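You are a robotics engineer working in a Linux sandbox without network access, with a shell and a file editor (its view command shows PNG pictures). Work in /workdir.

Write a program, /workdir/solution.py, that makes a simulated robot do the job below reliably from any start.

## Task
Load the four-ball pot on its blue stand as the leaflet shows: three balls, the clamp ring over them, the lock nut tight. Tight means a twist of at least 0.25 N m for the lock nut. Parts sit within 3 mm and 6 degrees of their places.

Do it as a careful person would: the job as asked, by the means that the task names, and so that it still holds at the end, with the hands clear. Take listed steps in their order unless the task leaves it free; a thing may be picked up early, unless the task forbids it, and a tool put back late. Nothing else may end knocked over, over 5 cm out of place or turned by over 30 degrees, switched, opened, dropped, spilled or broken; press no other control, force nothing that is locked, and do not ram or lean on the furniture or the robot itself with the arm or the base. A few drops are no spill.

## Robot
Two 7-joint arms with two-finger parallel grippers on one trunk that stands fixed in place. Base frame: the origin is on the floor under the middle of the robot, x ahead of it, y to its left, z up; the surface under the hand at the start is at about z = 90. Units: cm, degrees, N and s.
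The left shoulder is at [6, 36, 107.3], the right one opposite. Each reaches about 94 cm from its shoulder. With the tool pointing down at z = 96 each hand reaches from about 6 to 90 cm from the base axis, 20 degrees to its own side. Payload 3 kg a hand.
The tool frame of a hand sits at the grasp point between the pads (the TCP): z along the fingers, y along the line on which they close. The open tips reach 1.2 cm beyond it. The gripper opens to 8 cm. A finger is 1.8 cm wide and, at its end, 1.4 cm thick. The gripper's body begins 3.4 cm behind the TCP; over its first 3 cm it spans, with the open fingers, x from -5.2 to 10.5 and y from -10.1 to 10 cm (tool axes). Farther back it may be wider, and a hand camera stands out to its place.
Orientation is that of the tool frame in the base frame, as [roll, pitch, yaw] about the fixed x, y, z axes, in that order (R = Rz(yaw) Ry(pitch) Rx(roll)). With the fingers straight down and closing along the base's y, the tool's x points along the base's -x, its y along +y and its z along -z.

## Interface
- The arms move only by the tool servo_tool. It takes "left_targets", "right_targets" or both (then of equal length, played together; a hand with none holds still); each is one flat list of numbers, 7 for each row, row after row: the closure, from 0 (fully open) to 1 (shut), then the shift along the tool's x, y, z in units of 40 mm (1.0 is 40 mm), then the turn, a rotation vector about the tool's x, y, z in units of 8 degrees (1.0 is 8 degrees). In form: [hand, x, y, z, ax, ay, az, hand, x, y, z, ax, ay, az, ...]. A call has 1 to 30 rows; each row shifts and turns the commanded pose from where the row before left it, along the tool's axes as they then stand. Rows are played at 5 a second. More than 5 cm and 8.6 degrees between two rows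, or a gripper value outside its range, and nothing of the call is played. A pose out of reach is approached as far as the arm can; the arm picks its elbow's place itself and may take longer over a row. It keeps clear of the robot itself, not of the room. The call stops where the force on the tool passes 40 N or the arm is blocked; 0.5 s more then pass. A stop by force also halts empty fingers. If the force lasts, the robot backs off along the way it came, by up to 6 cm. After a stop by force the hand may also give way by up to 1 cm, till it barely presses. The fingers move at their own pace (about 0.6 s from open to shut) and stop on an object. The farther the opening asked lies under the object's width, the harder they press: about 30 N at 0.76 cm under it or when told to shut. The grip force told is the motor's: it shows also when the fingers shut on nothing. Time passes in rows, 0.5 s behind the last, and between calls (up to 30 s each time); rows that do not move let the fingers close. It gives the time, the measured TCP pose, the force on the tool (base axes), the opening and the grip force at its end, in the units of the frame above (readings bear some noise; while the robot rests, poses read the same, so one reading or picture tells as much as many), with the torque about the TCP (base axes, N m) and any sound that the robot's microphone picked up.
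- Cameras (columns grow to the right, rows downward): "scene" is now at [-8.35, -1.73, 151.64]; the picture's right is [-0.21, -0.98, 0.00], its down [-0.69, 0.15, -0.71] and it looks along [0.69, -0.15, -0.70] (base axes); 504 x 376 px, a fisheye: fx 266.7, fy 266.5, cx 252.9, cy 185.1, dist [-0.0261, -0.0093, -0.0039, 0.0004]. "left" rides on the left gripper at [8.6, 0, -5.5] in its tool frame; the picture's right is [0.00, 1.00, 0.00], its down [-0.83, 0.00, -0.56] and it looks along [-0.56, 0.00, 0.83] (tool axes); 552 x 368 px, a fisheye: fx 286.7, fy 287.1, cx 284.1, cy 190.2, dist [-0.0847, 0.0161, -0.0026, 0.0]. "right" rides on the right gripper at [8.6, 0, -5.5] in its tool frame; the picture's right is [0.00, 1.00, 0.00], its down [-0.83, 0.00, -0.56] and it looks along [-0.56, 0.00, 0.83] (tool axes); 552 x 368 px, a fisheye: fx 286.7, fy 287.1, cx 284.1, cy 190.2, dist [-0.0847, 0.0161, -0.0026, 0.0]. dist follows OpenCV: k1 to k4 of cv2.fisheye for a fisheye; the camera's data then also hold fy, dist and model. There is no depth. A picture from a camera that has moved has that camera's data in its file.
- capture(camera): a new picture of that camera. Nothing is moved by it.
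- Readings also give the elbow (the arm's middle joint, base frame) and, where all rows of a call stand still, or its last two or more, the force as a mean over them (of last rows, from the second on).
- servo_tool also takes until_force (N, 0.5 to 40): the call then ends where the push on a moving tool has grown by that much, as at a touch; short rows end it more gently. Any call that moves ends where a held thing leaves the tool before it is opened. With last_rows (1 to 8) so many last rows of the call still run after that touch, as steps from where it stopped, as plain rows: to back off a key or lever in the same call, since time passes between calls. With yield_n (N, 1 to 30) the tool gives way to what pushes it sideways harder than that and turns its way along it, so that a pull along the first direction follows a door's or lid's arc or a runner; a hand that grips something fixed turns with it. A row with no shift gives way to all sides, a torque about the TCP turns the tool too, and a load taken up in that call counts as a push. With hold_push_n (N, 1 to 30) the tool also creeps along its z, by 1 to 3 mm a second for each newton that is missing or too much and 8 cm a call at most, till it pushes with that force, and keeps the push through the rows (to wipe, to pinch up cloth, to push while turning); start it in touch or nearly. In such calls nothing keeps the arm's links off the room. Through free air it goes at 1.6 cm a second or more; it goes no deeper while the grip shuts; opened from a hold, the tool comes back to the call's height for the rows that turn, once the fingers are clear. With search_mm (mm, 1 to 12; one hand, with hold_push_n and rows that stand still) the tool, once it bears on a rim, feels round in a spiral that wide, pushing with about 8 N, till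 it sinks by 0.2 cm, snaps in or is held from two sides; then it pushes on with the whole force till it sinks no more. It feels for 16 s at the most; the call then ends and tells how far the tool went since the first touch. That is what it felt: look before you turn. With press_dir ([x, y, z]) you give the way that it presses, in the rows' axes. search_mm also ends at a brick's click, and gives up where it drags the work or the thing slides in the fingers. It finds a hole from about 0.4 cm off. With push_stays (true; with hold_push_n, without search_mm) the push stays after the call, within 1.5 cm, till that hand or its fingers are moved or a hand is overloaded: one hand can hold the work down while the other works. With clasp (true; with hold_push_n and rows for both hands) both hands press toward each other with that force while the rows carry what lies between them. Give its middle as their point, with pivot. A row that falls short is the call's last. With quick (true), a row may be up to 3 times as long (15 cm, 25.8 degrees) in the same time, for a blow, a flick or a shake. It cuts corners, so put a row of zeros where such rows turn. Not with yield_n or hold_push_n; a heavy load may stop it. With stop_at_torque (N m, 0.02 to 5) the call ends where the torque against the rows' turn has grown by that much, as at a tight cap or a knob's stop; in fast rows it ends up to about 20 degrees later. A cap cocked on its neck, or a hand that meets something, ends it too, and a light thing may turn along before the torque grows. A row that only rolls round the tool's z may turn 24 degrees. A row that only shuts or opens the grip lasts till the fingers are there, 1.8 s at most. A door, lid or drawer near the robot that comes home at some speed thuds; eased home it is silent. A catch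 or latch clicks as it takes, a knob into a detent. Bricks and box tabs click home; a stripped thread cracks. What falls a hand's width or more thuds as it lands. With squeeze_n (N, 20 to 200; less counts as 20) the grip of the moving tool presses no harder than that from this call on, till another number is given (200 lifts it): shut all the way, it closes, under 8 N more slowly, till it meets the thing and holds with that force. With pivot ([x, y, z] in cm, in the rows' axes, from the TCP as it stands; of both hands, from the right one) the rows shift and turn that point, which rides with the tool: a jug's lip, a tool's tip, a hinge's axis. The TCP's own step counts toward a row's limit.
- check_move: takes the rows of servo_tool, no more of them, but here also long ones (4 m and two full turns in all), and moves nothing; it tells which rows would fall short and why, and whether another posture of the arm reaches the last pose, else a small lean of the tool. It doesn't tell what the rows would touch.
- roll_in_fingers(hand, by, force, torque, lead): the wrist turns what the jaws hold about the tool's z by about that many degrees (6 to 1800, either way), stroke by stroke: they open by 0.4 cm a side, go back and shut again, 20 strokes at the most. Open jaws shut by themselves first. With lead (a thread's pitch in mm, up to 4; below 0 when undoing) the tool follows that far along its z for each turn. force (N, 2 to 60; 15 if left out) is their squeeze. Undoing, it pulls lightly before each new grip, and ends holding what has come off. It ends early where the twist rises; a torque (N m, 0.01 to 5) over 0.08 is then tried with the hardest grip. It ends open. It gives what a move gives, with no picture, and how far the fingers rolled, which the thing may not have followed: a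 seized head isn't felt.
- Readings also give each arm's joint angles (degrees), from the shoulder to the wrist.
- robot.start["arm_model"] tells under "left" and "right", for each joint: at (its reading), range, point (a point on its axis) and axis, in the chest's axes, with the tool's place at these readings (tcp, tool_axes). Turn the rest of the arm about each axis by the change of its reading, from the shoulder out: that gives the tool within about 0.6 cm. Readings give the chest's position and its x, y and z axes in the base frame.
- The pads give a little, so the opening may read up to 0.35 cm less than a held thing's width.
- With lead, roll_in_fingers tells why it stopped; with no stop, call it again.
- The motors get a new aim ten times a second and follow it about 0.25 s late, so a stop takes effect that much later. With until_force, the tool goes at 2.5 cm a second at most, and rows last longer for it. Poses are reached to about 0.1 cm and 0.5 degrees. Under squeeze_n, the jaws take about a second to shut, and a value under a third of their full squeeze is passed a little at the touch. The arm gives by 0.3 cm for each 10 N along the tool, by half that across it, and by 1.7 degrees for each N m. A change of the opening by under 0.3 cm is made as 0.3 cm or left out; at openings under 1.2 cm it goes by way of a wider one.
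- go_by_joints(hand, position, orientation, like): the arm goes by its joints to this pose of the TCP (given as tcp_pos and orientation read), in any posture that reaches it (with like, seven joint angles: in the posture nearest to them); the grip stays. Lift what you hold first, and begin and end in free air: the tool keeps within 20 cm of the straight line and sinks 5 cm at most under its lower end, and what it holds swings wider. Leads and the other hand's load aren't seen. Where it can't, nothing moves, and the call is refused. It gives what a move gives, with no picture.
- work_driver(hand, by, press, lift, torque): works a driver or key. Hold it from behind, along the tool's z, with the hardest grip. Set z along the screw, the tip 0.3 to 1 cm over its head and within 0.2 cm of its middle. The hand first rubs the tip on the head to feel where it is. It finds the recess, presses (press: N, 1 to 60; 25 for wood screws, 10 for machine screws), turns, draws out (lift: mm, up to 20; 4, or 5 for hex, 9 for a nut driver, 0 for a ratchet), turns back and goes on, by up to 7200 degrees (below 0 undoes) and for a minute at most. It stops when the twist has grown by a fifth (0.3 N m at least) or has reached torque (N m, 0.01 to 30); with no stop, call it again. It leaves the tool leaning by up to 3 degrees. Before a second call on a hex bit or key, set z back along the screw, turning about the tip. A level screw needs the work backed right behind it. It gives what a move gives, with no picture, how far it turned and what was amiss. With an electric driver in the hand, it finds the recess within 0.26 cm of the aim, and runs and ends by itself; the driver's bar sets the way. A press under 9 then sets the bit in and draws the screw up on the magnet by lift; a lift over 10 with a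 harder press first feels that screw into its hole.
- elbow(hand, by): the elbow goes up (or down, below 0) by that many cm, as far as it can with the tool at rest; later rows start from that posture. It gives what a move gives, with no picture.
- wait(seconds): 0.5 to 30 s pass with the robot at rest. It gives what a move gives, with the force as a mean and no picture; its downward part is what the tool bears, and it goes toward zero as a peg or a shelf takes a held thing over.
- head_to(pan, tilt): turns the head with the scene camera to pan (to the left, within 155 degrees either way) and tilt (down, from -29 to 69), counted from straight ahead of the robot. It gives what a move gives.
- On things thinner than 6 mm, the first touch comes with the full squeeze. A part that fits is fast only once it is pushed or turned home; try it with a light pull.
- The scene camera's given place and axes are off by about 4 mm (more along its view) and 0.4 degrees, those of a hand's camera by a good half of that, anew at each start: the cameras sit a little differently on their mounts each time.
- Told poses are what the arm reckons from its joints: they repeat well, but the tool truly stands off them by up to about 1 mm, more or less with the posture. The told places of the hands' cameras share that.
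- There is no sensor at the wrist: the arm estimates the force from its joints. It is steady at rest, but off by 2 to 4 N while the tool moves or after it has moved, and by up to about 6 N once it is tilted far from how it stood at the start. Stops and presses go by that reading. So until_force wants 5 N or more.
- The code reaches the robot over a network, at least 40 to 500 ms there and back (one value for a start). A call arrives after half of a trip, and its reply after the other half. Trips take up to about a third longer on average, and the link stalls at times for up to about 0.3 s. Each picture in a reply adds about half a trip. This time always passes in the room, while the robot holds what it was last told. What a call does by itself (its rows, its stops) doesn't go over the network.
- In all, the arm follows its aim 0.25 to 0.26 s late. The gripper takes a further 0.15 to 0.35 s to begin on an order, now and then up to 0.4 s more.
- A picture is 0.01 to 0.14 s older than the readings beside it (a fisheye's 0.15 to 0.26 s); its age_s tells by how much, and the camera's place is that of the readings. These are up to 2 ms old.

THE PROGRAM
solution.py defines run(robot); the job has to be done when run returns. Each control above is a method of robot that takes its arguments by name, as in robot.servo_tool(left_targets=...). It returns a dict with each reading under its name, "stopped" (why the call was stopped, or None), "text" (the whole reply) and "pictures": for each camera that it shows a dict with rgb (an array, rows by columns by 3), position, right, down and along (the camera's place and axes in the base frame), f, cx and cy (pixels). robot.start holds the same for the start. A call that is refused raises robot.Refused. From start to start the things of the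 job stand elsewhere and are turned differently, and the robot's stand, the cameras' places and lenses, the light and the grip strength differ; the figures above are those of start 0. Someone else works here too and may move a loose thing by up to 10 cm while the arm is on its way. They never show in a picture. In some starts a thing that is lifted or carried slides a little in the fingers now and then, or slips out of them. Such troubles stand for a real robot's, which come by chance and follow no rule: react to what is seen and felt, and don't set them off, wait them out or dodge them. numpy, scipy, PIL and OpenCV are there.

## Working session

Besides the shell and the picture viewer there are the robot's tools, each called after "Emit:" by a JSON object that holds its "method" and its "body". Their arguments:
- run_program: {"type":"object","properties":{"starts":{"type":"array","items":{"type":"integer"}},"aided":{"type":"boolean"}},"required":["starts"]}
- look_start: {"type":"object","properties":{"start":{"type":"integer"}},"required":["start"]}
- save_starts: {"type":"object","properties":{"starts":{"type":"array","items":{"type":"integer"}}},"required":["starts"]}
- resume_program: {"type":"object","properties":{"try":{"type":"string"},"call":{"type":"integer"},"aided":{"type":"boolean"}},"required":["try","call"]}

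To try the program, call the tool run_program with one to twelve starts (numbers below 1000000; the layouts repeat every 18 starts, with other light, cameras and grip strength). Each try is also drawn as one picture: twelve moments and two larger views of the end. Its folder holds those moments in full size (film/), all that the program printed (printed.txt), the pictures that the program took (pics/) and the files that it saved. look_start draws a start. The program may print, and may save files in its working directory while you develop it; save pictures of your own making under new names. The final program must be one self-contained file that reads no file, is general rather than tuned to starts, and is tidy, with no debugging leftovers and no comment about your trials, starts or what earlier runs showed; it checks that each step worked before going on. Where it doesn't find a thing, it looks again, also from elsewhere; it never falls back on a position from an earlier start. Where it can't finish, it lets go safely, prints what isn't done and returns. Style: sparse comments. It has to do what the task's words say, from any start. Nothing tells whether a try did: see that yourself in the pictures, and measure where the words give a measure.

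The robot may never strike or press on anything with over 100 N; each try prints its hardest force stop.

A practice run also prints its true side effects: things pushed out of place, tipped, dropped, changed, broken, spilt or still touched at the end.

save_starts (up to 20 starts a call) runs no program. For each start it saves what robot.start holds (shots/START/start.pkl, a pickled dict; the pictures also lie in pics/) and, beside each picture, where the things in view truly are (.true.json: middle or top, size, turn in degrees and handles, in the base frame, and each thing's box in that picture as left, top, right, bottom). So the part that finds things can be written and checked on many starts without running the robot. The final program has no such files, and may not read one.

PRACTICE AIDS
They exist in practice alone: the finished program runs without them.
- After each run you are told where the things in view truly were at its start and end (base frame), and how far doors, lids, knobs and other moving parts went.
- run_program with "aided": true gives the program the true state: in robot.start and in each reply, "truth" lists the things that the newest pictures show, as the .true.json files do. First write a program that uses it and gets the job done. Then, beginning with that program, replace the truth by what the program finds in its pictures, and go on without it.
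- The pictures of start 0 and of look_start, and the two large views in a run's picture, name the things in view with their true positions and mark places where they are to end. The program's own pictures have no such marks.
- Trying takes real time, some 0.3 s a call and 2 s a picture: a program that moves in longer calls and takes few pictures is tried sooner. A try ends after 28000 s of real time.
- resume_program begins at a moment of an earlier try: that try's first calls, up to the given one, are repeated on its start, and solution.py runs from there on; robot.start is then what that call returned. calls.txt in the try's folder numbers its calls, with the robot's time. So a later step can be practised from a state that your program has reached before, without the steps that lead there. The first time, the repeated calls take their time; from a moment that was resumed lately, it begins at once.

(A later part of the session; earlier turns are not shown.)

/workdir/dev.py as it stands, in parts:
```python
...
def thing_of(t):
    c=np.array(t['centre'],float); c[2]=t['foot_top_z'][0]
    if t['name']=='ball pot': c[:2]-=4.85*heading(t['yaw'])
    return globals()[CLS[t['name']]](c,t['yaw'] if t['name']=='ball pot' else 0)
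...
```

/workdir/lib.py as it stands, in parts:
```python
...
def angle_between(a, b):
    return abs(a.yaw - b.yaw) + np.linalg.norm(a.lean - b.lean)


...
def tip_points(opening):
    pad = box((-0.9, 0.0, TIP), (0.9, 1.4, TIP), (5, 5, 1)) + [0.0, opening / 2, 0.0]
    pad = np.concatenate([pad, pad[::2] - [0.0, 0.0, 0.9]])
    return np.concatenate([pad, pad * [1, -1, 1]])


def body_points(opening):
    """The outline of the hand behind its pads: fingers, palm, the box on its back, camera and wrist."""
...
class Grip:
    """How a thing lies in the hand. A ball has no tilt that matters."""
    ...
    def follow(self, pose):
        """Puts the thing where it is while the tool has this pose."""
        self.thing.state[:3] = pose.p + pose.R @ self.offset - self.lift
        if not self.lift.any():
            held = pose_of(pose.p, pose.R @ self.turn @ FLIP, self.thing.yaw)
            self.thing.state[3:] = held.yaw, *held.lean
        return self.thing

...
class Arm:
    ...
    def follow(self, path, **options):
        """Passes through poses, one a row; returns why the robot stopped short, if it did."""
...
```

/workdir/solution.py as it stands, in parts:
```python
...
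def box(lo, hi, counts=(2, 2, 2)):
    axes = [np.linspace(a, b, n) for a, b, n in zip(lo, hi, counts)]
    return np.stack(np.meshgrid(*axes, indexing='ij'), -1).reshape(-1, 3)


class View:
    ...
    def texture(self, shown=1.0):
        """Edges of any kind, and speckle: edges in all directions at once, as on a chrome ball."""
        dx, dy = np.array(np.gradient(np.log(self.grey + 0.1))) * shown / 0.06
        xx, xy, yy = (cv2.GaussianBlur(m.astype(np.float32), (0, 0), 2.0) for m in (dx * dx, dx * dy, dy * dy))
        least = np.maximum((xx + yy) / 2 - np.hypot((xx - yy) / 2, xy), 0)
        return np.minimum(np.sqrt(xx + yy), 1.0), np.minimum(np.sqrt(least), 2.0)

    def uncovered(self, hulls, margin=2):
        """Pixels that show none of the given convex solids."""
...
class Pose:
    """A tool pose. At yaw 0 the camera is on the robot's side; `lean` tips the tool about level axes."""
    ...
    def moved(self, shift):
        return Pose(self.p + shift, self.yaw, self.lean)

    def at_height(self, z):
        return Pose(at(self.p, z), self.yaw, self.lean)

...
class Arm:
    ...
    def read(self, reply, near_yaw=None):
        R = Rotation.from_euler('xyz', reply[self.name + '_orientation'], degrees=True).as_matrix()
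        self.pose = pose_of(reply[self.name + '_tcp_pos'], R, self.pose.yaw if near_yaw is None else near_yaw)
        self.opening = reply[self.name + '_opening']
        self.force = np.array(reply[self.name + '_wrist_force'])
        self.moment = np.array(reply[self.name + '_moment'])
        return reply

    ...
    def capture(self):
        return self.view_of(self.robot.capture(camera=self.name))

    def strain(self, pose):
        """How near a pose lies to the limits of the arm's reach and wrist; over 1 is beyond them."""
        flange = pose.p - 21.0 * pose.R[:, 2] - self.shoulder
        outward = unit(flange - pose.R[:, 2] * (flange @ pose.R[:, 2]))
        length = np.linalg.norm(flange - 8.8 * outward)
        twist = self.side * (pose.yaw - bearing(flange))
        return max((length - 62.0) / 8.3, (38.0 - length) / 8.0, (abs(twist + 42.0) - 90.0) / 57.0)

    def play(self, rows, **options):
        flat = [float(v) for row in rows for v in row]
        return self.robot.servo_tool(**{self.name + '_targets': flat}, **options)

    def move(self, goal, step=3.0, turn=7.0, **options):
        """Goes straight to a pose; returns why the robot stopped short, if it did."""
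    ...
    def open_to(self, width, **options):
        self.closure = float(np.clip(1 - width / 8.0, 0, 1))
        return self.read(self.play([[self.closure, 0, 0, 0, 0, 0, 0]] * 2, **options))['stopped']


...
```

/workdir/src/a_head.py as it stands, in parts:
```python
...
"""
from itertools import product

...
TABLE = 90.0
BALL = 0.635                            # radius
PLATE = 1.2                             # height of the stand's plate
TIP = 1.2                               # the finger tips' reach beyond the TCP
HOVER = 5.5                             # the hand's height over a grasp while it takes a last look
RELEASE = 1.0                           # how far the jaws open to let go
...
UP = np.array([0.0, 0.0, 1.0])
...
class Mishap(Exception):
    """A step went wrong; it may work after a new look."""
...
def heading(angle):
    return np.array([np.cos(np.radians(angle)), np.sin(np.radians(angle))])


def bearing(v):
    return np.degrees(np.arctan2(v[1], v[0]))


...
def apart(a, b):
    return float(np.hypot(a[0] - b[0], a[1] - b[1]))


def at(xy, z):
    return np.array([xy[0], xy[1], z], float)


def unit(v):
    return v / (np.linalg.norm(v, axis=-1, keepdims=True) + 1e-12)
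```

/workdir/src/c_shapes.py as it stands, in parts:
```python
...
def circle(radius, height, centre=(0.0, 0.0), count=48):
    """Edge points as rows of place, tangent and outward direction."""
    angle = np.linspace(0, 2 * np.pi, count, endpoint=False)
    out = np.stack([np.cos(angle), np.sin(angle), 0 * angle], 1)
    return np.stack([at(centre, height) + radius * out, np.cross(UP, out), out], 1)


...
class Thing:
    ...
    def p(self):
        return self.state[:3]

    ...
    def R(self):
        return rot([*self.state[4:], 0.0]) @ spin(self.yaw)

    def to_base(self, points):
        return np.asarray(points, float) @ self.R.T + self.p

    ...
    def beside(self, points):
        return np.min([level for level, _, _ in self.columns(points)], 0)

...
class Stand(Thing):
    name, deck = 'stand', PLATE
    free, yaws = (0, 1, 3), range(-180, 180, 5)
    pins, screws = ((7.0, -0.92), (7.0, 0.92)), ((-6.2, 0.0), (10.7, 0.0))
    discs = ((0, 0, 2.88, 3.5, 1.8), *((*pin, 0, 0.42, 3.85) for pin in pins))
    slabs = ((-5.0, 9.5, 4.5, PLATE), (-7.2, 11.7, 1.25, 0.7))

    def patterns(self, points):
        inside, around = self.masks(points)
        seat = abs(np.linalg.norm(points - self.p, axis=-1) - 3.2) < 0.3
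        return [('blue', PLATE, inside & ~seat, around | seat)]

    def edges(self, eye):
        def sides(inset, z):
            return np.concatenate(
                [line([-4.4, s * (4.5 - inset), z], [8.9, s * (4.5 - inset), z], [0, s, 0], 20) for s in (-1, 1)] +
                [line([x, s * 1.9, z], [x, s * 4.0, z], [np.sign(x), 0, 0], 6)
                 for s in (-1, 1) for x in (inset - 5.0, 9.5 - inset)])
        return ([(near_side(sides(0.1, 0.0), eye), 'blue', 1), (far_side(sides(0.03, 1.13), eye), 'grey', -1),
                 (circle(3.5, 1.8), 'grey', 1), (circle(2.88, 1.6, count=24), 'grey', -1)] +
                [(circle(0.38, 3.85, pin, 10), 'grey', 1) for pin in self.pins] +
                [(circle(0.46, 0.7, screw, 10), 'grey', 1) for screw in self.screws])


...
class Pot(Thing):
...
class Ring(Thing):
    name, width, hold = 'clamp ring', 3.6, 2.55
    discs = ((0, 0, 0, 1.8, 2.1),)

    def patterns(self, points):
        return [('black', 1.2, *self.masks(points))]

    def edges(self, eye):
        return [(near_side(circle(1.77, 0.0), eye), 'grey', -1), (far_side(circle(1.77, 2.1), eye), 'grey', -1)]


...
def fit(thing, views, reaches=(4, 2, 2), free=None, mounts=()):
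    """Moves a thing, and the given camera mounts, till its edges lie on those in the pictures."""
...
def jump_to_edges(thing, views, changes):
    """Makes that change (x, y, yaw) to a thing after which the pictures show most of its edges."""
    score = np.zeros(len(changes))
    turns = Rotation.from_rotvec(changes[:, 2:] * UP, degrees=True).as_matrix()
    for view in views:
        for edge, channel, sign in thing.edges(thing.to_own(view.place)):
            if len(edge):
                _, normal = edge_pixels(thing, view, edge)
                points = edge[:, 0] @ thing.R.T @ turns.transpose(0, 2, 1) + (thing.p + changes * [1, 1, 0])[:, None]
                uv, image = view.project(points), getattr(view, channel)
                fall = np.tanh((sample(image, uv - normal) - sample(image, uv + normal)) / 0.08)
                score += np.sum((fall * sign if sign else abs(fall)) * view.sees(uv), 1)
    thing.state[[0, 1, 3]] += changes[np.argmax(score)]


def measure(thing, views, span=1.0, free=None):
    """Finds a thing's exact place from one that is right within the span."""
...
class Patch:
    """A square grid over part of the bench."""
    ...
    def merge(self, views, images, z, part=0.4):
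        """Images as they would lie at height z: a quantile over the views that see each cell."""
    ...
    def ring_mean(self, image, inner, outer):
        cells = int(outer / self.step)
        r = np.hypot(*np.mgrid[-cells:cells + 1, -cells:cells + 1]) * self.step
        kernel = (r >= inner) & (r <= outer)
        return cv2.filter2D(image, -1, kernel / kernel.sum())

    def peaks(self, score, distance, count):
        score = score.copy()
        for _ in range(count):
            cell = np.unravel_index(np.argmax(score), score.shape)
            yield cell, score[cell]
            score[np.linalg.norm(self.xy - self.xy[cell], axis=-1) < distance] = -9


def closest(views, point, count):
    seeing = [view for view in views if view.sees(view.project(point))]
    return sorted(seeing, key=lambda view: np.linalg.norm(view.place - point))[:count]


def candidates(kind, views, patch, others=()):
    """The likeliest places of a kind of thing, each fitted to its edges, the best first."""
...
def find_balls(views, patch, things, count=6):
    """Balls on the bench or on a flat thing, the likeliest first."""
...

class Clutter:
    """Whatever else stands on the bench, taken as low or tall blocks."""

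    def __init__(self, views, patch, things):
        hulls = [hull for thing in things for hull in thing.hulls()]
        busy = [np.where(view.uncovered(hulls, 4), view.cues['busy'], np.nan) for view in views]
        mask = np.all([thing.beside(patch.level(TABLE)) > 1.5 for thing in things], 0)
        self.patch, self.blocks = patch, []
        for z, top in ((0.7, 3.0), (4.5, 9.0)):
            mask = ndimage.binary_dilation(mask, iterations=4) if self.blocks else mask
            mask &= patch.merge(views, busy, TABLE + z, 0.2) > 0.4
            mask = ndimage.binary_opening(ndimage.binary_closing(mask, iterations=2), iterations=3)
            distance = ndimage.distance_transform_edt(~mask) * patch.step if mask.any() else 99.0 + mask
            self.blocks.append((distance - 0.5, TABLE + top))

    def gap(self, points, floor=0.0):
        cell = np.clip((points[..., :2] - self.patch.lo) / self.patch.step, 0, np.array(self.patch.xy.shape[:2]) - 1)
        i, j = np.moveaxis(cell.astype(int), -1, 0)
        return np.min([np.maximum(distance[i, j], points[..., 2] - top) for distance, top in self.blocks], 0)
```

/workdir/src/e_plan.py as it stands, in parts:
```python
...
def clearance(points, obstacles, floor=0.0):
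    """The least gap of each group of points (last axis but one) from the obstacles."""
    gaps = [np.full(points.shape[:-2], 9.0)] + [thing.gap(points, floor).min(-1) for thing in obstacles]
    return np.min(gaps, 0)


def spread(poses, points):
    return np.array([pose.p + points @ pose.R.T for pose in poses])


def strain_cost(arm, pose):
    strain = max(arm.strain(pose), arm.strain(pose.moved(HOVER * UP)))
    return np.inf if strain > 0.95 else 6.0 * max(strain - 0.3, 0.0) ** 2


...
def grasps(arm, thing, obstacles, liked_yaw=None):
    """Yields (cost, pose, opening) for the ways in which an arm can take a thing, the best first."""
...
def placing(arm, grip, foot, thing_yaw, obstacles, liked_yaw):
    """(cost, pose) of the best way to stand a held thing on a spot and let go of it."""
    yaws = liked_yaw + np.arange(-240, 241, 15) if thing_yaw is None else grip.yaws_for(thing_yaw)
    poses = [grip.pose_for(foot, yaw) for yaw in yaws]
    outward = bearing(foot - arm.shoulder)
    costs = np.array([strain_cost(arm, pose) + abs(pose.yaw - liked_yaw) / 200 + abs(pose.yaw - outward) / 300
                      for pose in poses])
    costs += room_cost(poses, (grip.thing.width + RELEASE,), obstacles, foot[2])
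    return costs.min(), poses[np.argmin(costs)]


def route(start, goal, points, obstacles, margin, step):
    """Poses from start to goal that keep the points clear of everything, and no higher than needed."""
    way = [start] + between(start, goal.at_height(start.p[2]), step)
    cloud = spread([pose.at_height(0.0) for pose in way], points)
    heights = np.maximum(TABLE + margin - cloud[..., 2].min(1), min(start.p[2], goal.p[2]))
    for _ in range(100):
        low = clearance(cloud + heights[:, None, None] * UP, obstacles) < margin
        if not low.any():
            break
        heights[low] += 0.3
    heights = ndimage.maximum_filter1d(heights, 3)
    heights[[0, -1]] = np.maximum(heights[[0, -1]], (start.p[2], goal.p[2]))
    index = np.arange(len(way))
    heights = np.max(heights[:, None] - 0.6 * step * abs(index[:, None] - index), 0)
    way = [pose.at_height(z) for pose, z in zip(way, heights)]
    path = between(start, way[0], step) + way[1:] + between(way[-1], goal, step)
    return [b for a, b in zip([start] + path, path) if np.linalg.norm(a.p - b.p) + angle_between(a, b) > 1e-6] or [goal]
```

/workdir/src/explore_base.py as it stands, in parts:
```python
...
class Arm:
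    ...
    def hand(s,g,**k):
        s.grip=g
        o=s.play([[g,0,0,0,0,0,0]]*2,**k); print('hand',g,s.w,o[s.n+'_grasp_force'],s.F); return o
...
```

View /workdir/v/a.png

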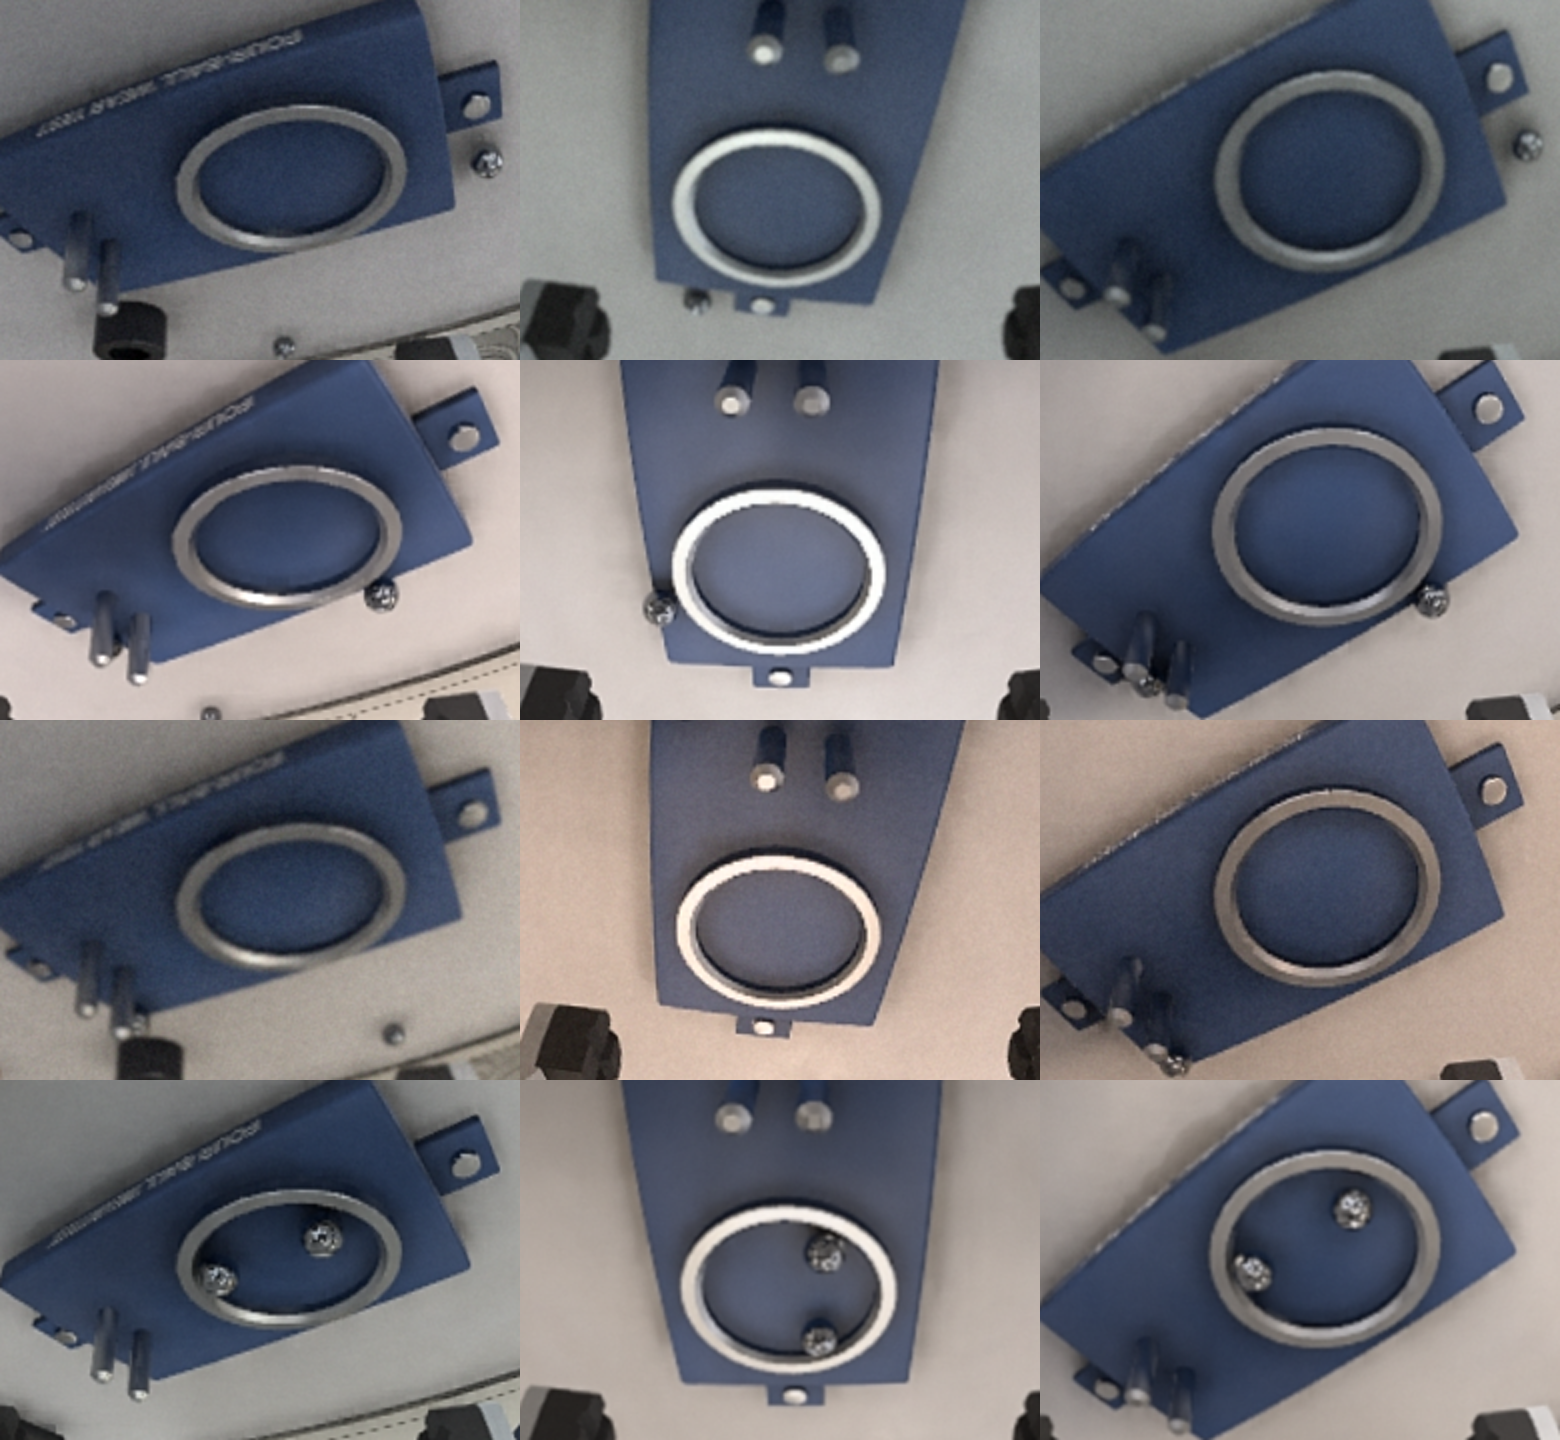

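```bash
cd /workdir; python3 - <<'E'
s=open('dev.py').read()
s=s.replace("    if t['name']=='ball pot': c[:2]","    if t['name']=='test ball': c[2]=round((t['centre'][2]-.6)*5)/5\n    if t['name']=='ball pot': c[:2]")
open('dev.py','w').write(s)
s=open('src/c_shapes.py').read()
s=s.replace("discs = ((0, 0, 2.88, 3.5, 1.8), *((*pin, 0, 0.42, 3.85) for pin in pins))","discs = ((0, 0, 2.88, 3.5, 1.8), *((*pin, 0, 0.42, 3.85) for pin in pins), *((*s, 0, 0.48, 0.7) for s in screws))")
s=s.replace("(-7.2, 11.7, 1.25, 0.7))","(-7.2, 11.7, 1.25, 0.4))")
s=s.replace("'clamp ring', 3.6, 2.55","'clamp ring', 3.6, 2.6")
s=s.replace("    thing.state[[0, 1, 3]] += changes[np.argmax(score)]","    thing.state[[0, 1, 3]] += changes[np.argmax(score - 0.2 * abs(changes[:, 2]))]")
s=s.replace('''class Clutter:''','''def balls_in(pot, views):
    """The balls that lie in the pot's well."""
    patch = Patch(pot.p - 1.0, pot.p + 1.01, 0.05)
    bore = pot.to_base(circle(1.75, 3.6, count=24)[:, 0])
    inside = [~view.uncovered([bore], 0) & view.valid for view in views]
    speckle = patch.merge(views, [np.where(s, view.texture(s)[1], np.nan) for view, s in zip(views, inside)],
                          pot.p[2] + WELL + BALL + 0.2, 0.5)
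    score = patch.ring_mean(speckle, 0, 0.3) * (np.linalg.norm(patch.xy - pot.p[:2], axis=-1) < 0.95)
    return [(patch.xy[cell], value) for cell, value in patch.peaks(score, 1.05, 3)]


class Clutter:''')
open('src/c_shapes.py','w').write(s)
s=open('src/a_head.py').read()
s=s.replace("TIP = 1.2 ","WELL, RIM = 2.0, 3.6                    # the pot's floor and top, over its foot\nRING_HOME = 2.5                         # the clamp ring's foot over the pot's\nNUT_HOME = 3.0                          # the tight nut's foot over the pot's\nTWIST = 0.45                            # N m, for the lock nut\nTIP = 1.2 ")
open('src/a_head.py','w').write(s)
s=open('src/e_plan.py').read()
s=s.replace("obstacles, foot[2])\n","obstacles, poses[0].p[2] - TIP - 0.2)\n")
s=s.replace("def route(start, goal, points, obstacles, margin, step):","def route(start, goal, points, obstacles, floor, margin, step):")
s=s.replace("np.maximum(TABLE + margin - cloud[..., 2].min(1), min(start.p[2], goal.p[2]))","np.maximum(floor - cloud[..., 2].min(1), min(start.p[2], goal.p[2]))")
open('src/e_plan.py','w').write(s)
E
cat > src/f_job.py <<'E'
# ---------------------------------------------------------------- the job

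class Job:
    def __init__(self, robot):
        self.robot = robot
        self.arms = [Arm(robot, 'left'), Arm(robot, 'right')]
        self.things, self.fitted = {}, set()
        self.balls, self.not_balls, self.loaded = [], [], []
        self.clutter = None

    def obstacles(self, but=None):
        return [o for o in (*self.things.values(), *self.balls, self.clutter) if o is not None and o is not but]

    # -- moving

    def travel(self, arm, goal):
        for other in self.arms:
            if other is not arm and apart(other.pose.p, other.home.p) > 1:
                self.go(other, other.home)
        self.go(arm, goal)

    def go(self, arm, goal):
        """Moves above the height of all loose parts, since they may have been shifted."""
        points = np.concatenate([tip_points(arm.opening), body_points(arm.opening)])
        if arm.grip:
            load = arm.grip.thing
            floor = TABLE + (2.8 if isinstance(load, Pot) or Pot in self.fitted else 4.3)
            path = route(arm.pose, goal, np.concatenate([points, arm.grip.points()]), self.obstacles(load), floor, 0.6, 1.2)
        else:
            path = route(arm.pose, goal, points, self.obstacles(), TABLE + 4.3, 1.0, 3.0)
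        self.check(arm, arm.follow(path))
        if np.linalg.norm(arm.pose.p - goal.p) > 0.6:
            raise Mishap(f'the {arm.name} hand fell short of its goal')

    def check(self, arm, stopped=None):
        if arm.grip and abs(arm.opening - arm.grip.thing.width + 0.1) > 0.35:
            thing, arm.grip = arm.grip.thing, None
            raise Mishap(f'the {thing.name} is not in the hand')
        if stopped:
            raise Mishap(f'the {arm.name} arm stopped: {stopped}')

    def descend(self, arm, pose, force=6.0):
        """Lowers the hand to a pose or till it touches; returns the height that is left."""
        arm.move(pose, 0.3, until_force=force)
        self.check(arm)
        return arm.pose.p[2] - pose.p[2]

    def within_reach(self, arm, pose):
        back = -at(unit((pose.p - arm.shoulder)[:2]), 0.0)
        for _ in range(30):
            if arm.strain(pose) < 0.9 and clearance(spread([pose], body_points(8.0)), self.obstacles())[0] > 1.5:
                break
            pose = pose.moved(0.5 * back)
        return pose

    # -- looking

    def look_from(self, arm, pose):
        self.travel(arm, pose)
        return arm.capture()

    def look_over(self, arm, point):
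        """Three pictures between which only the wrist rolls."""
        arm.open_to(8.0)
        outward = bearing(point - arm.shoulder) - 20 * arm.side
        poses = [Pose(point, outward + turn * arm.side) for turn in (65, 0, -65)]
        place = max((self.within_reach(arm, pose).p for pose in poses), key=lambda p: apart(p, point))
        return [self.look_from(arm, Pose(place, pose.yaw)) for pose in poses]

    def survey(self, thorough=False):
        stops = [(42, 28, 110, 0), (62, 28, 110, 0), (62, 6, 110, 0), (42, 6, 110, 0)]
        if thorough:
            stops += [(48, 12, 103, -80), (66, 12, 103, -80), (72, 20, 103, 0), (66, 42, 105, 40), (44, 44, 105, 40)]
        views = []
        for arm in self.arms:
            arm.open_to(8.0)
            views += [self.look_from(arm, self.within_reach(arm, Pose((x, y * arm.side, z), yaw * arm.side)))
                      for x, y, z, yaw in stops]
        if Stand not in self.things:
            views += self.calibrate(views)
        for kind in (Nut, Rest, Ring, Pot):
            if kind not in self.fitted:
                self.things.pop(kind, None)
        for kind in (Nut, Rest, Ring, Pot):
            if kind not in self.fitted:
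                self.find(kind, views)
        things = list(self.things.values())
        balls = [ball for ball in find_balls(views, BENCH, things, 12)
                 if min(apart(ball.p, arm.shoulder) for arm in self.arms) < 90
                 and all(apart(ball.p, p) > 1.0 for p in self.not_balls)]
        self.balls = balls[:3 - len(self.loaded)]
        self.clutter = Clutter(views, BENCH, things + self.balls)

    def find(self, kind, views, patch=BENCH):
        found = candidates(kind, views, patch, list(self.things.values()))
        if found and found[0].support > 0.33:
            self.things[kind] = found[0]

    def calibrate(self, views):
        """Finds the stand and the leaflet, and calibrates both hand cameras on the stand."""
        mounts = [arm.mount for arm in self.arms]
        found = candidates(Stand, views, BENCH)
        for stand in found:
            fit(stand, closest(views, stand.p, 6), (8, 4, 3, 2), mounts=mounts)
            if stand.support > 0.45:
                break
            for mount in mounts:
                mount[:] = 0.0
        else:
            raise Mishap("the stand isn't found")
        self.find(Leaflet, views, Patch((stand.p[0] - 5, -60), (110, 60), 0.25))
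        close = [view for arm in self.arms[::-1] for view in self.look_over(arm, at(stand.p, TABLE + 10.5))]
        self.things[Stand] = fit(stand, close + closest(views, stand.p, 6), (10, 6, 3, 2, 2), mounts=mounts)
        return close

    def confirm(self, thing, views):
        """Measures a loose thing from close by."""
        if isinstance(thing, Ball):
            near = find_balls(views, Patch(thing.p - 3.5, thing.p + 3.5, 0.08), list(self.things.values()), 3)
            near = [ball for ball in near if ball.likeness > 0.5 and apart(ball.p, thing.p) < 1.5]
            if not near:
                self.not_balls.append(thing.p.copy())
                raise Mishap('no ball lies where one was seen')
            thing.state[:] = min(near, key=lambda ball: apart(ball.p, thing.p)).state
        elif measure(thing, views).support < 0.36:
            raise Mishap(f'the {thing.name} is no longer where it was seen')

    def measure_grip(self, arm):
        """Sees how the held part lies in the hand."""
        thing = arm.grip.thing
        before = thing.state.copy()
        view = arm.capture()
        fit(thing, [view], (8, 4, 2, 2), (0, 1, 2, 4, 5) + (3,) * isinstance(thing, Pot))
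        self.grip_note(arm, before, view)
        thing.state[:] = before

    def grip_note(self, arm, before, view):
        pass

    def inspect(self, arm):
        """Looks at the pot on the stand and measures where it is for this arm."""
        views = self.look_over(arm, at(self.things[Stand].p, TABLE + 12.0))
        return views

    # -- handling

    def plan(self, thing, arms, foot=None, yaw=None, liked_yaw=None, extra=()):
        """(cost, arm, pose, opening) of the best grasp, with which the thing can also be put on `foot`."""
        obstacles, plans = self.obstacles(thing) + list(extra), [(np.inf, None, None, None)]
        for arm in arms:
            best = np.inf
            for cost, pose, opening in islice(grasps(arm, thing, obstacles, liked_yaw), 150):
                if cost > best - 0.5:
                    break
                if foot is not None:
                    cost += placing(arm, Grip(thing, pose), foot, yaw, obstacles, pose.yaw)[0]
                best = min(best, cost)
                plans.append((cost, arm, pose, opening))
        return min(plans, key=lambda plan: plan[0])

    def arm_for(self, thing, foot, yaw=None):
        """The arm that is to take a thing to its place. If neither can well do it, the thing is moved first."""
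        cost, arm, _, _ = self.plan(thing, self.arms, foot, yaw)
        if cost > 4.0 and cost > self.plan(thing, self.arms)[0] + 3.5:
            self.set_aside(thing)
            cost, arm, _, _ = self.plan(thing, self.arms, foot, yaw)
        if arm is None:
            raise Mishap(f"the {thing.name} can't be taken where it lies")
        return arm

    def take(self, thing, arms, foot=None, yaw=None):
        _, arm, pose, opening = self.plan(thing, arms, foot, yaw)
        for _ in range(4):
            if arm is None:
                raise Mishap(f"the {thing.name} can't be taken where it lies")
            arm.open_to(8.0)
            views = [self.look_from(arm, self.within_reach(arm, pose.moved(2 * HOVER * UP))),
                     self.look_from(arm, pose.moved(HOVER * UP))]
            self.confirm(thing, views)
            _, arm, pose, opening = self.plan(thing, [arm], foot, yaw, pose.yaw)
            if arm and angle_between(pose, arm.pose) < 35 and apart(pose.p, arm.pose.p) < 1.5:
                break
        else:
            raise Mishap(f'no grasp for the {thing.name} holds good')
        arm.open_to(opening)
        self.check(arm, arm.move(pose.moved(HOVER * UP)) or arm.move(pose.moved(2.4 * UP), 1.0))
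        if self.descend(arm, pose) > (0.45 if isinstance(thing, Ball) else 0.3):
            raise Mishap(f'a finger met something on the way to the {thing.name}')
        arm.open_to(0.0, squeeze_n=20 if isinstance(thing, Ball) else 200)
        thing.state[:3] -= arm.pose.R[:, 1] * ((thing.p - arm.pose.p) @ arm.pose.R[:, 1])
        arm.grip = Grip(thing, arm.pose)
        self.check(arm)
        if not isinstance(thing, Ball):
            self.measure_grip(arm)
        return arm

    def let_go(self, arm):
        arm.grip = None
        arm.open_to(arm.opening + RELEASE)
        self.check(arm, arm.move(arm.pose.moved(4.0 * UP), 1.0))

    def carry(self, arm, foot, yaw, above):
        """Brings the held thing over a spot; returns the pose that stands it there."""
        thing = arm.grip.thing
        cost, pose = placing(arm, arm.grip, foot, yaw, self.obstacles(thing), arm.pose.yaw)
        if not np.isfinite(cost):
            raise Mishap(f"the {thing.name} can't be put down as it is held")
        self.travel(arm, pose.moved(above * UP))
        if not isinstance(thing, Ball):
            self.measure_grip(arm)
        return pose

    def set_aside(self, thing):
        self.put_down(self.take(thing, self.arms))

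    def put_down(self, arm):
        """Stands the held thing on a free spot that both arms reach."""
        thing, stand = arm.grip.thing, self.things[Stand]
        obstacles = self.obstacles(thing)
        spots = box((max(stand.p[0] - 22, 44), -24, TABLE), (66, 24, TABLE), (10, 25, 1))
        room = clearance(spots[:, None], obstacles)
        costs = [0.04 * apart(spot, thing.p) + 0.7 * max(8.0 - free, 0.0) +
                 sum(min(strain_cost(a, Pose(spot + 2 * UP, 0.0)), 9.0) for a in self.arms) for spot, free in zip(spots, room)]
        for spot in spots[np.argsort(costs)]:
            cost, pose = placing(arm, arm.grip, spot, None, obstacles, arm.pose.yaw)
            if cost < 3.0 and clearance(spread([pose], arm.grip.points()), obstacles)[0] > 2.0:
                break
        else:
            raise Mishap(f'there is no free spot for the {thing.name}')
        pose = self.carry(arm, spot, None, 3.0)
        if self.descend(arm, pose.moved(-0.6 * UP), 5.0) > 1.0:
            raise Mishap(f'the {thing.name} met something as it was put down')
        self.let_go(arm)
        thing.state[[2, 4, 5]] = TABLE, 0.0, 0.0

    def insert(self, arm, foot, yaw, above):
        """Lowers the held part into its place and lets go of it."""
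        thing = arm.grip.thing
        for _ in range(3):
            pose = self.carry(arm, foot, yaw, above)
            self.check(arm, arm.move(pose.moved(above * UP)))
            left = self.descend(arm, pose.moved(-0.3 * UP)) - 0.3
            if left > 0.2:
                left = self.descend(arm, pose.moved(-0.3 * UP), 9.0) - 0.3
            if left > 0.2:
                arm.read(arm.play([[arm.closure, 0, 0, 0, 0, 0, 0]] * 3, hold_push_n=10, search_mm=4))
                self.check(arm)
                left = arm.pose.p[2] - pose.p[2]
            if left <= 0.2:
                self.let_go(arm)
                thing.state[:] = *foot, thing.yaw, 0.0, 0.0
                self.fitted.add(type(thing))
                return
            self.check(arm, arm.move(arm.pose.at_height(pose.p[2] + above), 1.0))
        raise Mishap(f"the {thing.name} doesn't go into its place")

    def part(self, kind):
        if kind not in self.things:
            raise Mishap(f"the {kind.name} isn't found")
        return self.things[kind]

    # -- the steps

    def clear_stand(self):
        """Moves those balls that the pot would cover or shut in."""
        stand = self.things[Stand]
        seated = Pot(stand.p + PLATE * UP, stand.yaw)
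        for ball in sorted(self.balls, key=lambda ball: self.plan(ball, self.arms)[0]):
            later = np.inf if seated.beside(ball.p) < 1.2 else self.plan(ball, self.arms, extra=[seated])[0]
            if later > 4.0 and later > self.plan(ball, self.arms)[0] + 1.5:
                self.set_aside(ball)

    def seat_pot(self):
        self.clear_stand()
        pot, stand = self.part(Pot), self.things[Stand]
        arm = self.arm_for(pot, stand.p + PLATE * UP, stand.yaw)
        seat = fit(Stand(stand.p, stand.yaw), self.inspect(arm))
        foot = seat.p + PLATE * UP
        self.insert(self.take(pot, [arm], foot, seat.yaw), foot, seat.yaw, 2.7)
        views = self.inspect(arm)
        measure(pot, views, 0.5, (0, 1, 2, 3))
        self.pot_note(pot, views)
        pot.state[2] = foot[2]

    def pot_note(self, pot, views):
        pass

    def load_balls(self):
        pot = self.things[Pot]
        while len(self.loaded) < 3:
            if not self.balls:
                raise Mishap("a ball isn't found")
            ball = min(self.balls, key=lambda ball: self.plan(ball, self.arms)[0])
            gap = -np.sum([p - pot.p[:2] for p in self.loaded] or [[1.0, 0.0]], 0)
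            foot = at(pot.p[:2] + 0.6 * unit(gap), pot.p[2] + RIM + 0.1)
            arm = self.take(ball, [self.arm_for(ball, foot)], foot)
            pose = self.carry(arm, foot, None, 1.2)
            self.descend(arm, pose.at_height(pot.p[2] + RIM + TIP + 0.2))
            self.let_go(arm)
            self.balls.remove(ball)
            views = self.inspect(arm)
            self.loaded = [p for p, _ in balls_in(pot, views)[:len(self.loaded) + 1]]

    def fit_ring(self):
        ring, pot = self.part(Ring), self.things[Pot]
        arm = self.arm_for(ring, pot.p + RING_HOME * UP)
        views = self.inspect(arm)
        foot = measure(pot, views, 0.4).p + RING_HOME * UP
        self.pot_note(pot, views)
        self.insert(self.take(ring, [arm], foot), foot, None, 1.9)

    def set_nut(self):
        nut, pot = self.part(Nut), self.things[Pot]
        arm = self.arm_for(nut, pot.p + RIM * UP)
        views = self.inspect(arm)
        foot = measure(pot, views, 0.4).p + RIM * UP
        self.pot_note(pot, views)
        self.insert(self.take(nut, [arm], foot), foot, None, 1.8)

    def tighten(self):
        nut, pot = self.things[Nut], self.things[Pot]
        arm = min(self.arms, key=lambda arm: arm.strain(Pose(nut.p, bearing(nut.p - arm.shoulder))))
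        views = self.inspect(arm)
        measure(nut, views, 0.5, (0, 1, 2))
        self.pot_note(nut, views)
        pose = Pose(at(nut.p, pot.p[2] + RIM + 1.7), bearing(nut.p - arm.shoulder) - 42 * arm.side)
        self.travel(arm, pose.moved(3.0 * UP))
        self.descend(arm, pose)
        for _ in range(3):
            reply = arm.read(self.robot.roll_in_fingers(hand=arm.name, by=720, force=15, torque=TWIST, lead=2.0))
            if reply['stopped']:
                break
        arm.open_to(8.0)
        arm.move(arm.pose.moved(4.0 * UP), 1.0)
        views = self.inspect(arm)
        measure(nut, views, 0.5, (0, 1, 2))
        self.pot_note(nut, views)

    def recover(self):
        for arm in self.arms:
            if arm.grip:
                self.put_down(arm)
            elif arm.pose.p[2] < TABLE + 8:
                arm.move(arm.pose.moved(4.0 * UP), 1.0)

    def work(self):
        fresh = False
        for step in (self.seat_pot, self.load_balls, self.fit_ring, self.set_nut, self.tighten):
            for attempt in range(5):
                try:
                    if not fresh:
                        self.recover()
                        self.survey(thorough=attempt > 1)
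                        fresh = True
                    step()
                    break
                except Mishap as mishap:
                    print(f'{step.__name__}: {mishap}')
                    fresh = False
            else:
                print('Not done:', step.__name__)
                break
        self.recover()
        self.travel(self.arms[0], self.arms[0].home)


def run(robot):
    Job(robot).work()
E
python3 - <<'E'
s=open('/workdir/src/a_head.py').read()
s=s.replace("from itertools import product","from itertools import islice, product")
open('/workdir/src/a_head.py','w').write(s)
s=open('/workdir/src/c_shapes.py').read()
s=s.replace("def closest(views","BENCH = Patch((32, -62), (100, 62), 0.25)\n\n\ndef closest(views")
open('/workdir/src/c_shapes.py','w').write(s)
E
cat > src/hooks.txt <<'E'


# ======== dev hooks
import pickle, time, traceback
_L=[]; _D=[]; _T={}; _S={'t':0,'n':0}
def log(*a): _L.append('[%d %.0fs] '%(_S['n'],_S['t'])+' '.join(str(np.round(x,2).tolist()) if isinstance(x,(np.ndarray,float,np.floating)) else str(x) for x in a))
_print=print
def print(*a): log('PRINT',*a); _print(*a)
class _R:
    def __init__(s,r): s.r=r; s.start=r.start
    def __getattr__(s,n):
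        f=getattr(s.r,n)
        def g(**k):
            o=f(**k); _S['n']+=1; _S['t']=o.get('time_s',_S['t'])
            if n=='capture': _S['pic']=o['pictures'][k['camera']]; _S['truth']=o.get('truth')
            kk={a:b for a,b in k.items() if 'targets' not in a}
            if o.get('stopped') or n not in('servo_tool','capture') or 'search_mm' in k:
                h='left' if 'left_targets' in k or k.get('hand')=='left' else 'right'
                log('  call',n,kk,'stopped:',o.get('stopped'),np.array(o[h+'_tcp_pos']),'F',o[h+'_wrist_force'],'M',o[h+'_moment'],'op',o[h+'_opening'],{a:b for a,b in o.items() if not a.startswith(('left','right','chest','head')) and a not in('text','pictures','truth','stopped','time_s')})
            elif o.get('sound') or 'sound' in o.get('text',''): log('  sound',[l for l in o['text'].split('\n') if 'sound' in l])
            return o
        return g
_cap=Arm.capture
def _capture(a):
    v=_cap(a); v.rec=dict(n=_S['n'],arm=a.name,pic=_S['pic'],tool=(a.pose.p,a.pose.R),opening=a.opening,truth=_S['truth'],mount=a.mount); return v
Arm.capture=_capture
def keep(tag,views,**k): _D.append(dict(tag=tag,views=[v.rec for v in views],**k))
def tr(views,name,p):
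    N={'pot':'ball pot','ball':'test ball'}.get(name,name); ts=[t for v in views[-1:] for t in (v.rec['truth'] or []) if t['name']==N]
    if not ts: return ''
    def c(t): return np.array(t['centre'])-(at(4.85*heading(t['yaw']),0) if name=='pot' else 0)
    t=min(ts,key=lambda t:apart(c(t),p)); return 'TRUE %s yaw %s tilt %s z %s'%(c(t).round(2).tolist(),t['yaw'],t['tilt'],t['foot_top_z'])
def hook(cls,name,after=None,before=None):
    f=getattr(cls,name)
    def g(s,*a,**k):
        if before: before(s,*a,**k)
        o=f(s,*a,**k)
        if after: after(s,o,*a,**k)
        return o
    setattr(cls,name,g)
def _state(j): return [(t.name,t.state[:4].round(1).tolist(),round(t.support,2),round(getattr(t,'likeness',0),2)) for t in [*j.things.values(),*j.balls]]
hook(Job,'survey',lambda j,o,**k:log('survey',k,_state(j),[a.mount.round(2).tolist() for a in j.arms]))
_conf=Job.confirm
def _confirm(j,t,views):
    b=t.state.copy()
    try: _conf(j,t,views)
    finally: log('confirm',t.name,b[:4],'->',t.state[:4],'sup',float(t.support),tr(views,t.name,t.p)); keep('confirm',views,kind=type(t).__name__,state=t.state.copy(),things=[(type(x).__name__,x.state.copy()) for x in j.things.values()])
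Job.confirm=_confirm
hook(Job,'take',lambda j,a,t,*x:log('took',t.name,a.name,a.pose.p,'yaw',a.pose.yaw,'lean',a.pose.lean,'op',a.opening,'offset',a.grip.offset))
hook(Job,'descend',lambda j,o,a,p,*x:log('descend',p.p,'left',float(o),'xy err',(a.pose.p-p.p)[:2]))
hook(Job,'let_go',before=lambda j,a:log('let go',a.grip.thing.name,a.grip.thing.state,'yaw',a.pose.yaw))
def _gn(j,a,before,v):
    t=a.grip.thing; log('grip',t.name,'pred',before,'d(tool)',(t.p-before[:3])@a.pose.R,'dang',(t.state-before)[3:],'sup',t.support,tr([v],t.name,t.p)); keep('grip',[v],kind=type(t).__name__,state=before.copy())
Job.grip_note=_gn
def _pn(j,t,views): log('seen',t.name,t.state,'sup',t.support,tr(views,t.name,t.p)); keep('inspect',views,kind=type(t).__name__,state=t.state.copy())
Job.pot_note=_pn
_bi=balls_in
def balls_in(pot,views):
    o=_bi(pot,views); log('balls in',[(np.round(p-pot.p[:2],2).tolist(),round(float(v),2)) for p,v in o]); keep('balls',views,state=pot.state.copy()); return o
_run=run
def run(robot):
    t0=time.process_time()
    try: _run(_R(robot))
    except Exception: log(traceback.format_exc()); _print(traceback.format_exc()[-600:])
    log('end cpu',time.process_time()-t0)
    open('log.txt','w').write('\n'.join(_L)+'\n'); pickle.dump(_D,open('rec.pkl','wb'))
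E
cat > mk.sh <<'E'
#!/bin/sh
cd /workdir; cat src/[a-z]_*.py > final.py; cat final.py src/hooks.txt $@ > solution.py; python3 -c "import solution"
E
chmod +x mk.sh; ./mk.sh
```

```text
(no output)
```

Emit:
{"method": "run_program", "body": {"starts": [0], "aided": true}}

```text
start 0: the program ran to its end; ended at 484 s after 211 calls; force stops 0; side effects: none; picture: runs/013_start0/film.png
truly, at the start (base frame, cm): ball pot middle [54.4, -27.5, 91.8], turned -13.0 degrees; test ball middle [77.6, 9.0, 90.6], turned 80.0 degrees; test ball middle [73.1, 0.7, 90.6], turned 94.0 degrees; test ball middle [50.0, -17.4, 90.6], turned -1.0 degrees; clamp ring middle [65.9, 12.8, 91.0], turned 10.0 degrees; lock nut middle [50.7, -8.0, 91.0], turned 78.0 degrees; filter funnel middle [66.8, -49.5, 93.7], turned -90.0 degrees; ball rest middle [59.0, 13.0, 91.0], turned -90.0 degrees; yellow membrane cassette middle [57.6, -51.5, 90.5], turned -90.0 degrees; filter funnel middle [66.4, -57.0, 93.7], turned -90.0 degrees; blue membrane cassette middle [57.0, -58.0, 90.5], turned -90.0 degrees; filter funnel middle [66.0, -64.5, 93.7], turned -90.0 degrees; red membrane cassette middle [58.2, -64.5, 90.5], turned -90.0 degrees
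truly, at the end (base frame, cm): ball pot middle [65.0, -10.8, 93.0], turned -89.0 degrees; test ball middle [65.4, -5.3, 93.8], turned 81.0 degrees; test ball middle [64.3, -5.9, 93.8], turned 2.0 degrees; clamp ring middle [65.0, -5.9, 94.7], turned 10.0 degrees; lock nut middle [65.0, -6.0, 95.2], turned 64.0 degrees; computer mouse middle [43.0, 62.8, 91.9], turned -95.0 degrees; yellow membrane cassette middle [57.6, -51.5, 90.5], turned -90.0 degrees; blue membrane cassette middle [57.0, -58.0, 90.5], turned -90.0 degrees; filter funnel middle [66.8, -49.5, 93.7], turned -90.0 degrees; red membrane cassette middle [58.2, -64.5, 90.5], turned -90.0 degrees; filter funnel middle [66.4, -57.0, 93.7], turned -90.0 degrees; filter funnel middle [66.0, -64.5, 93.7], turned -90.0 degrees
```

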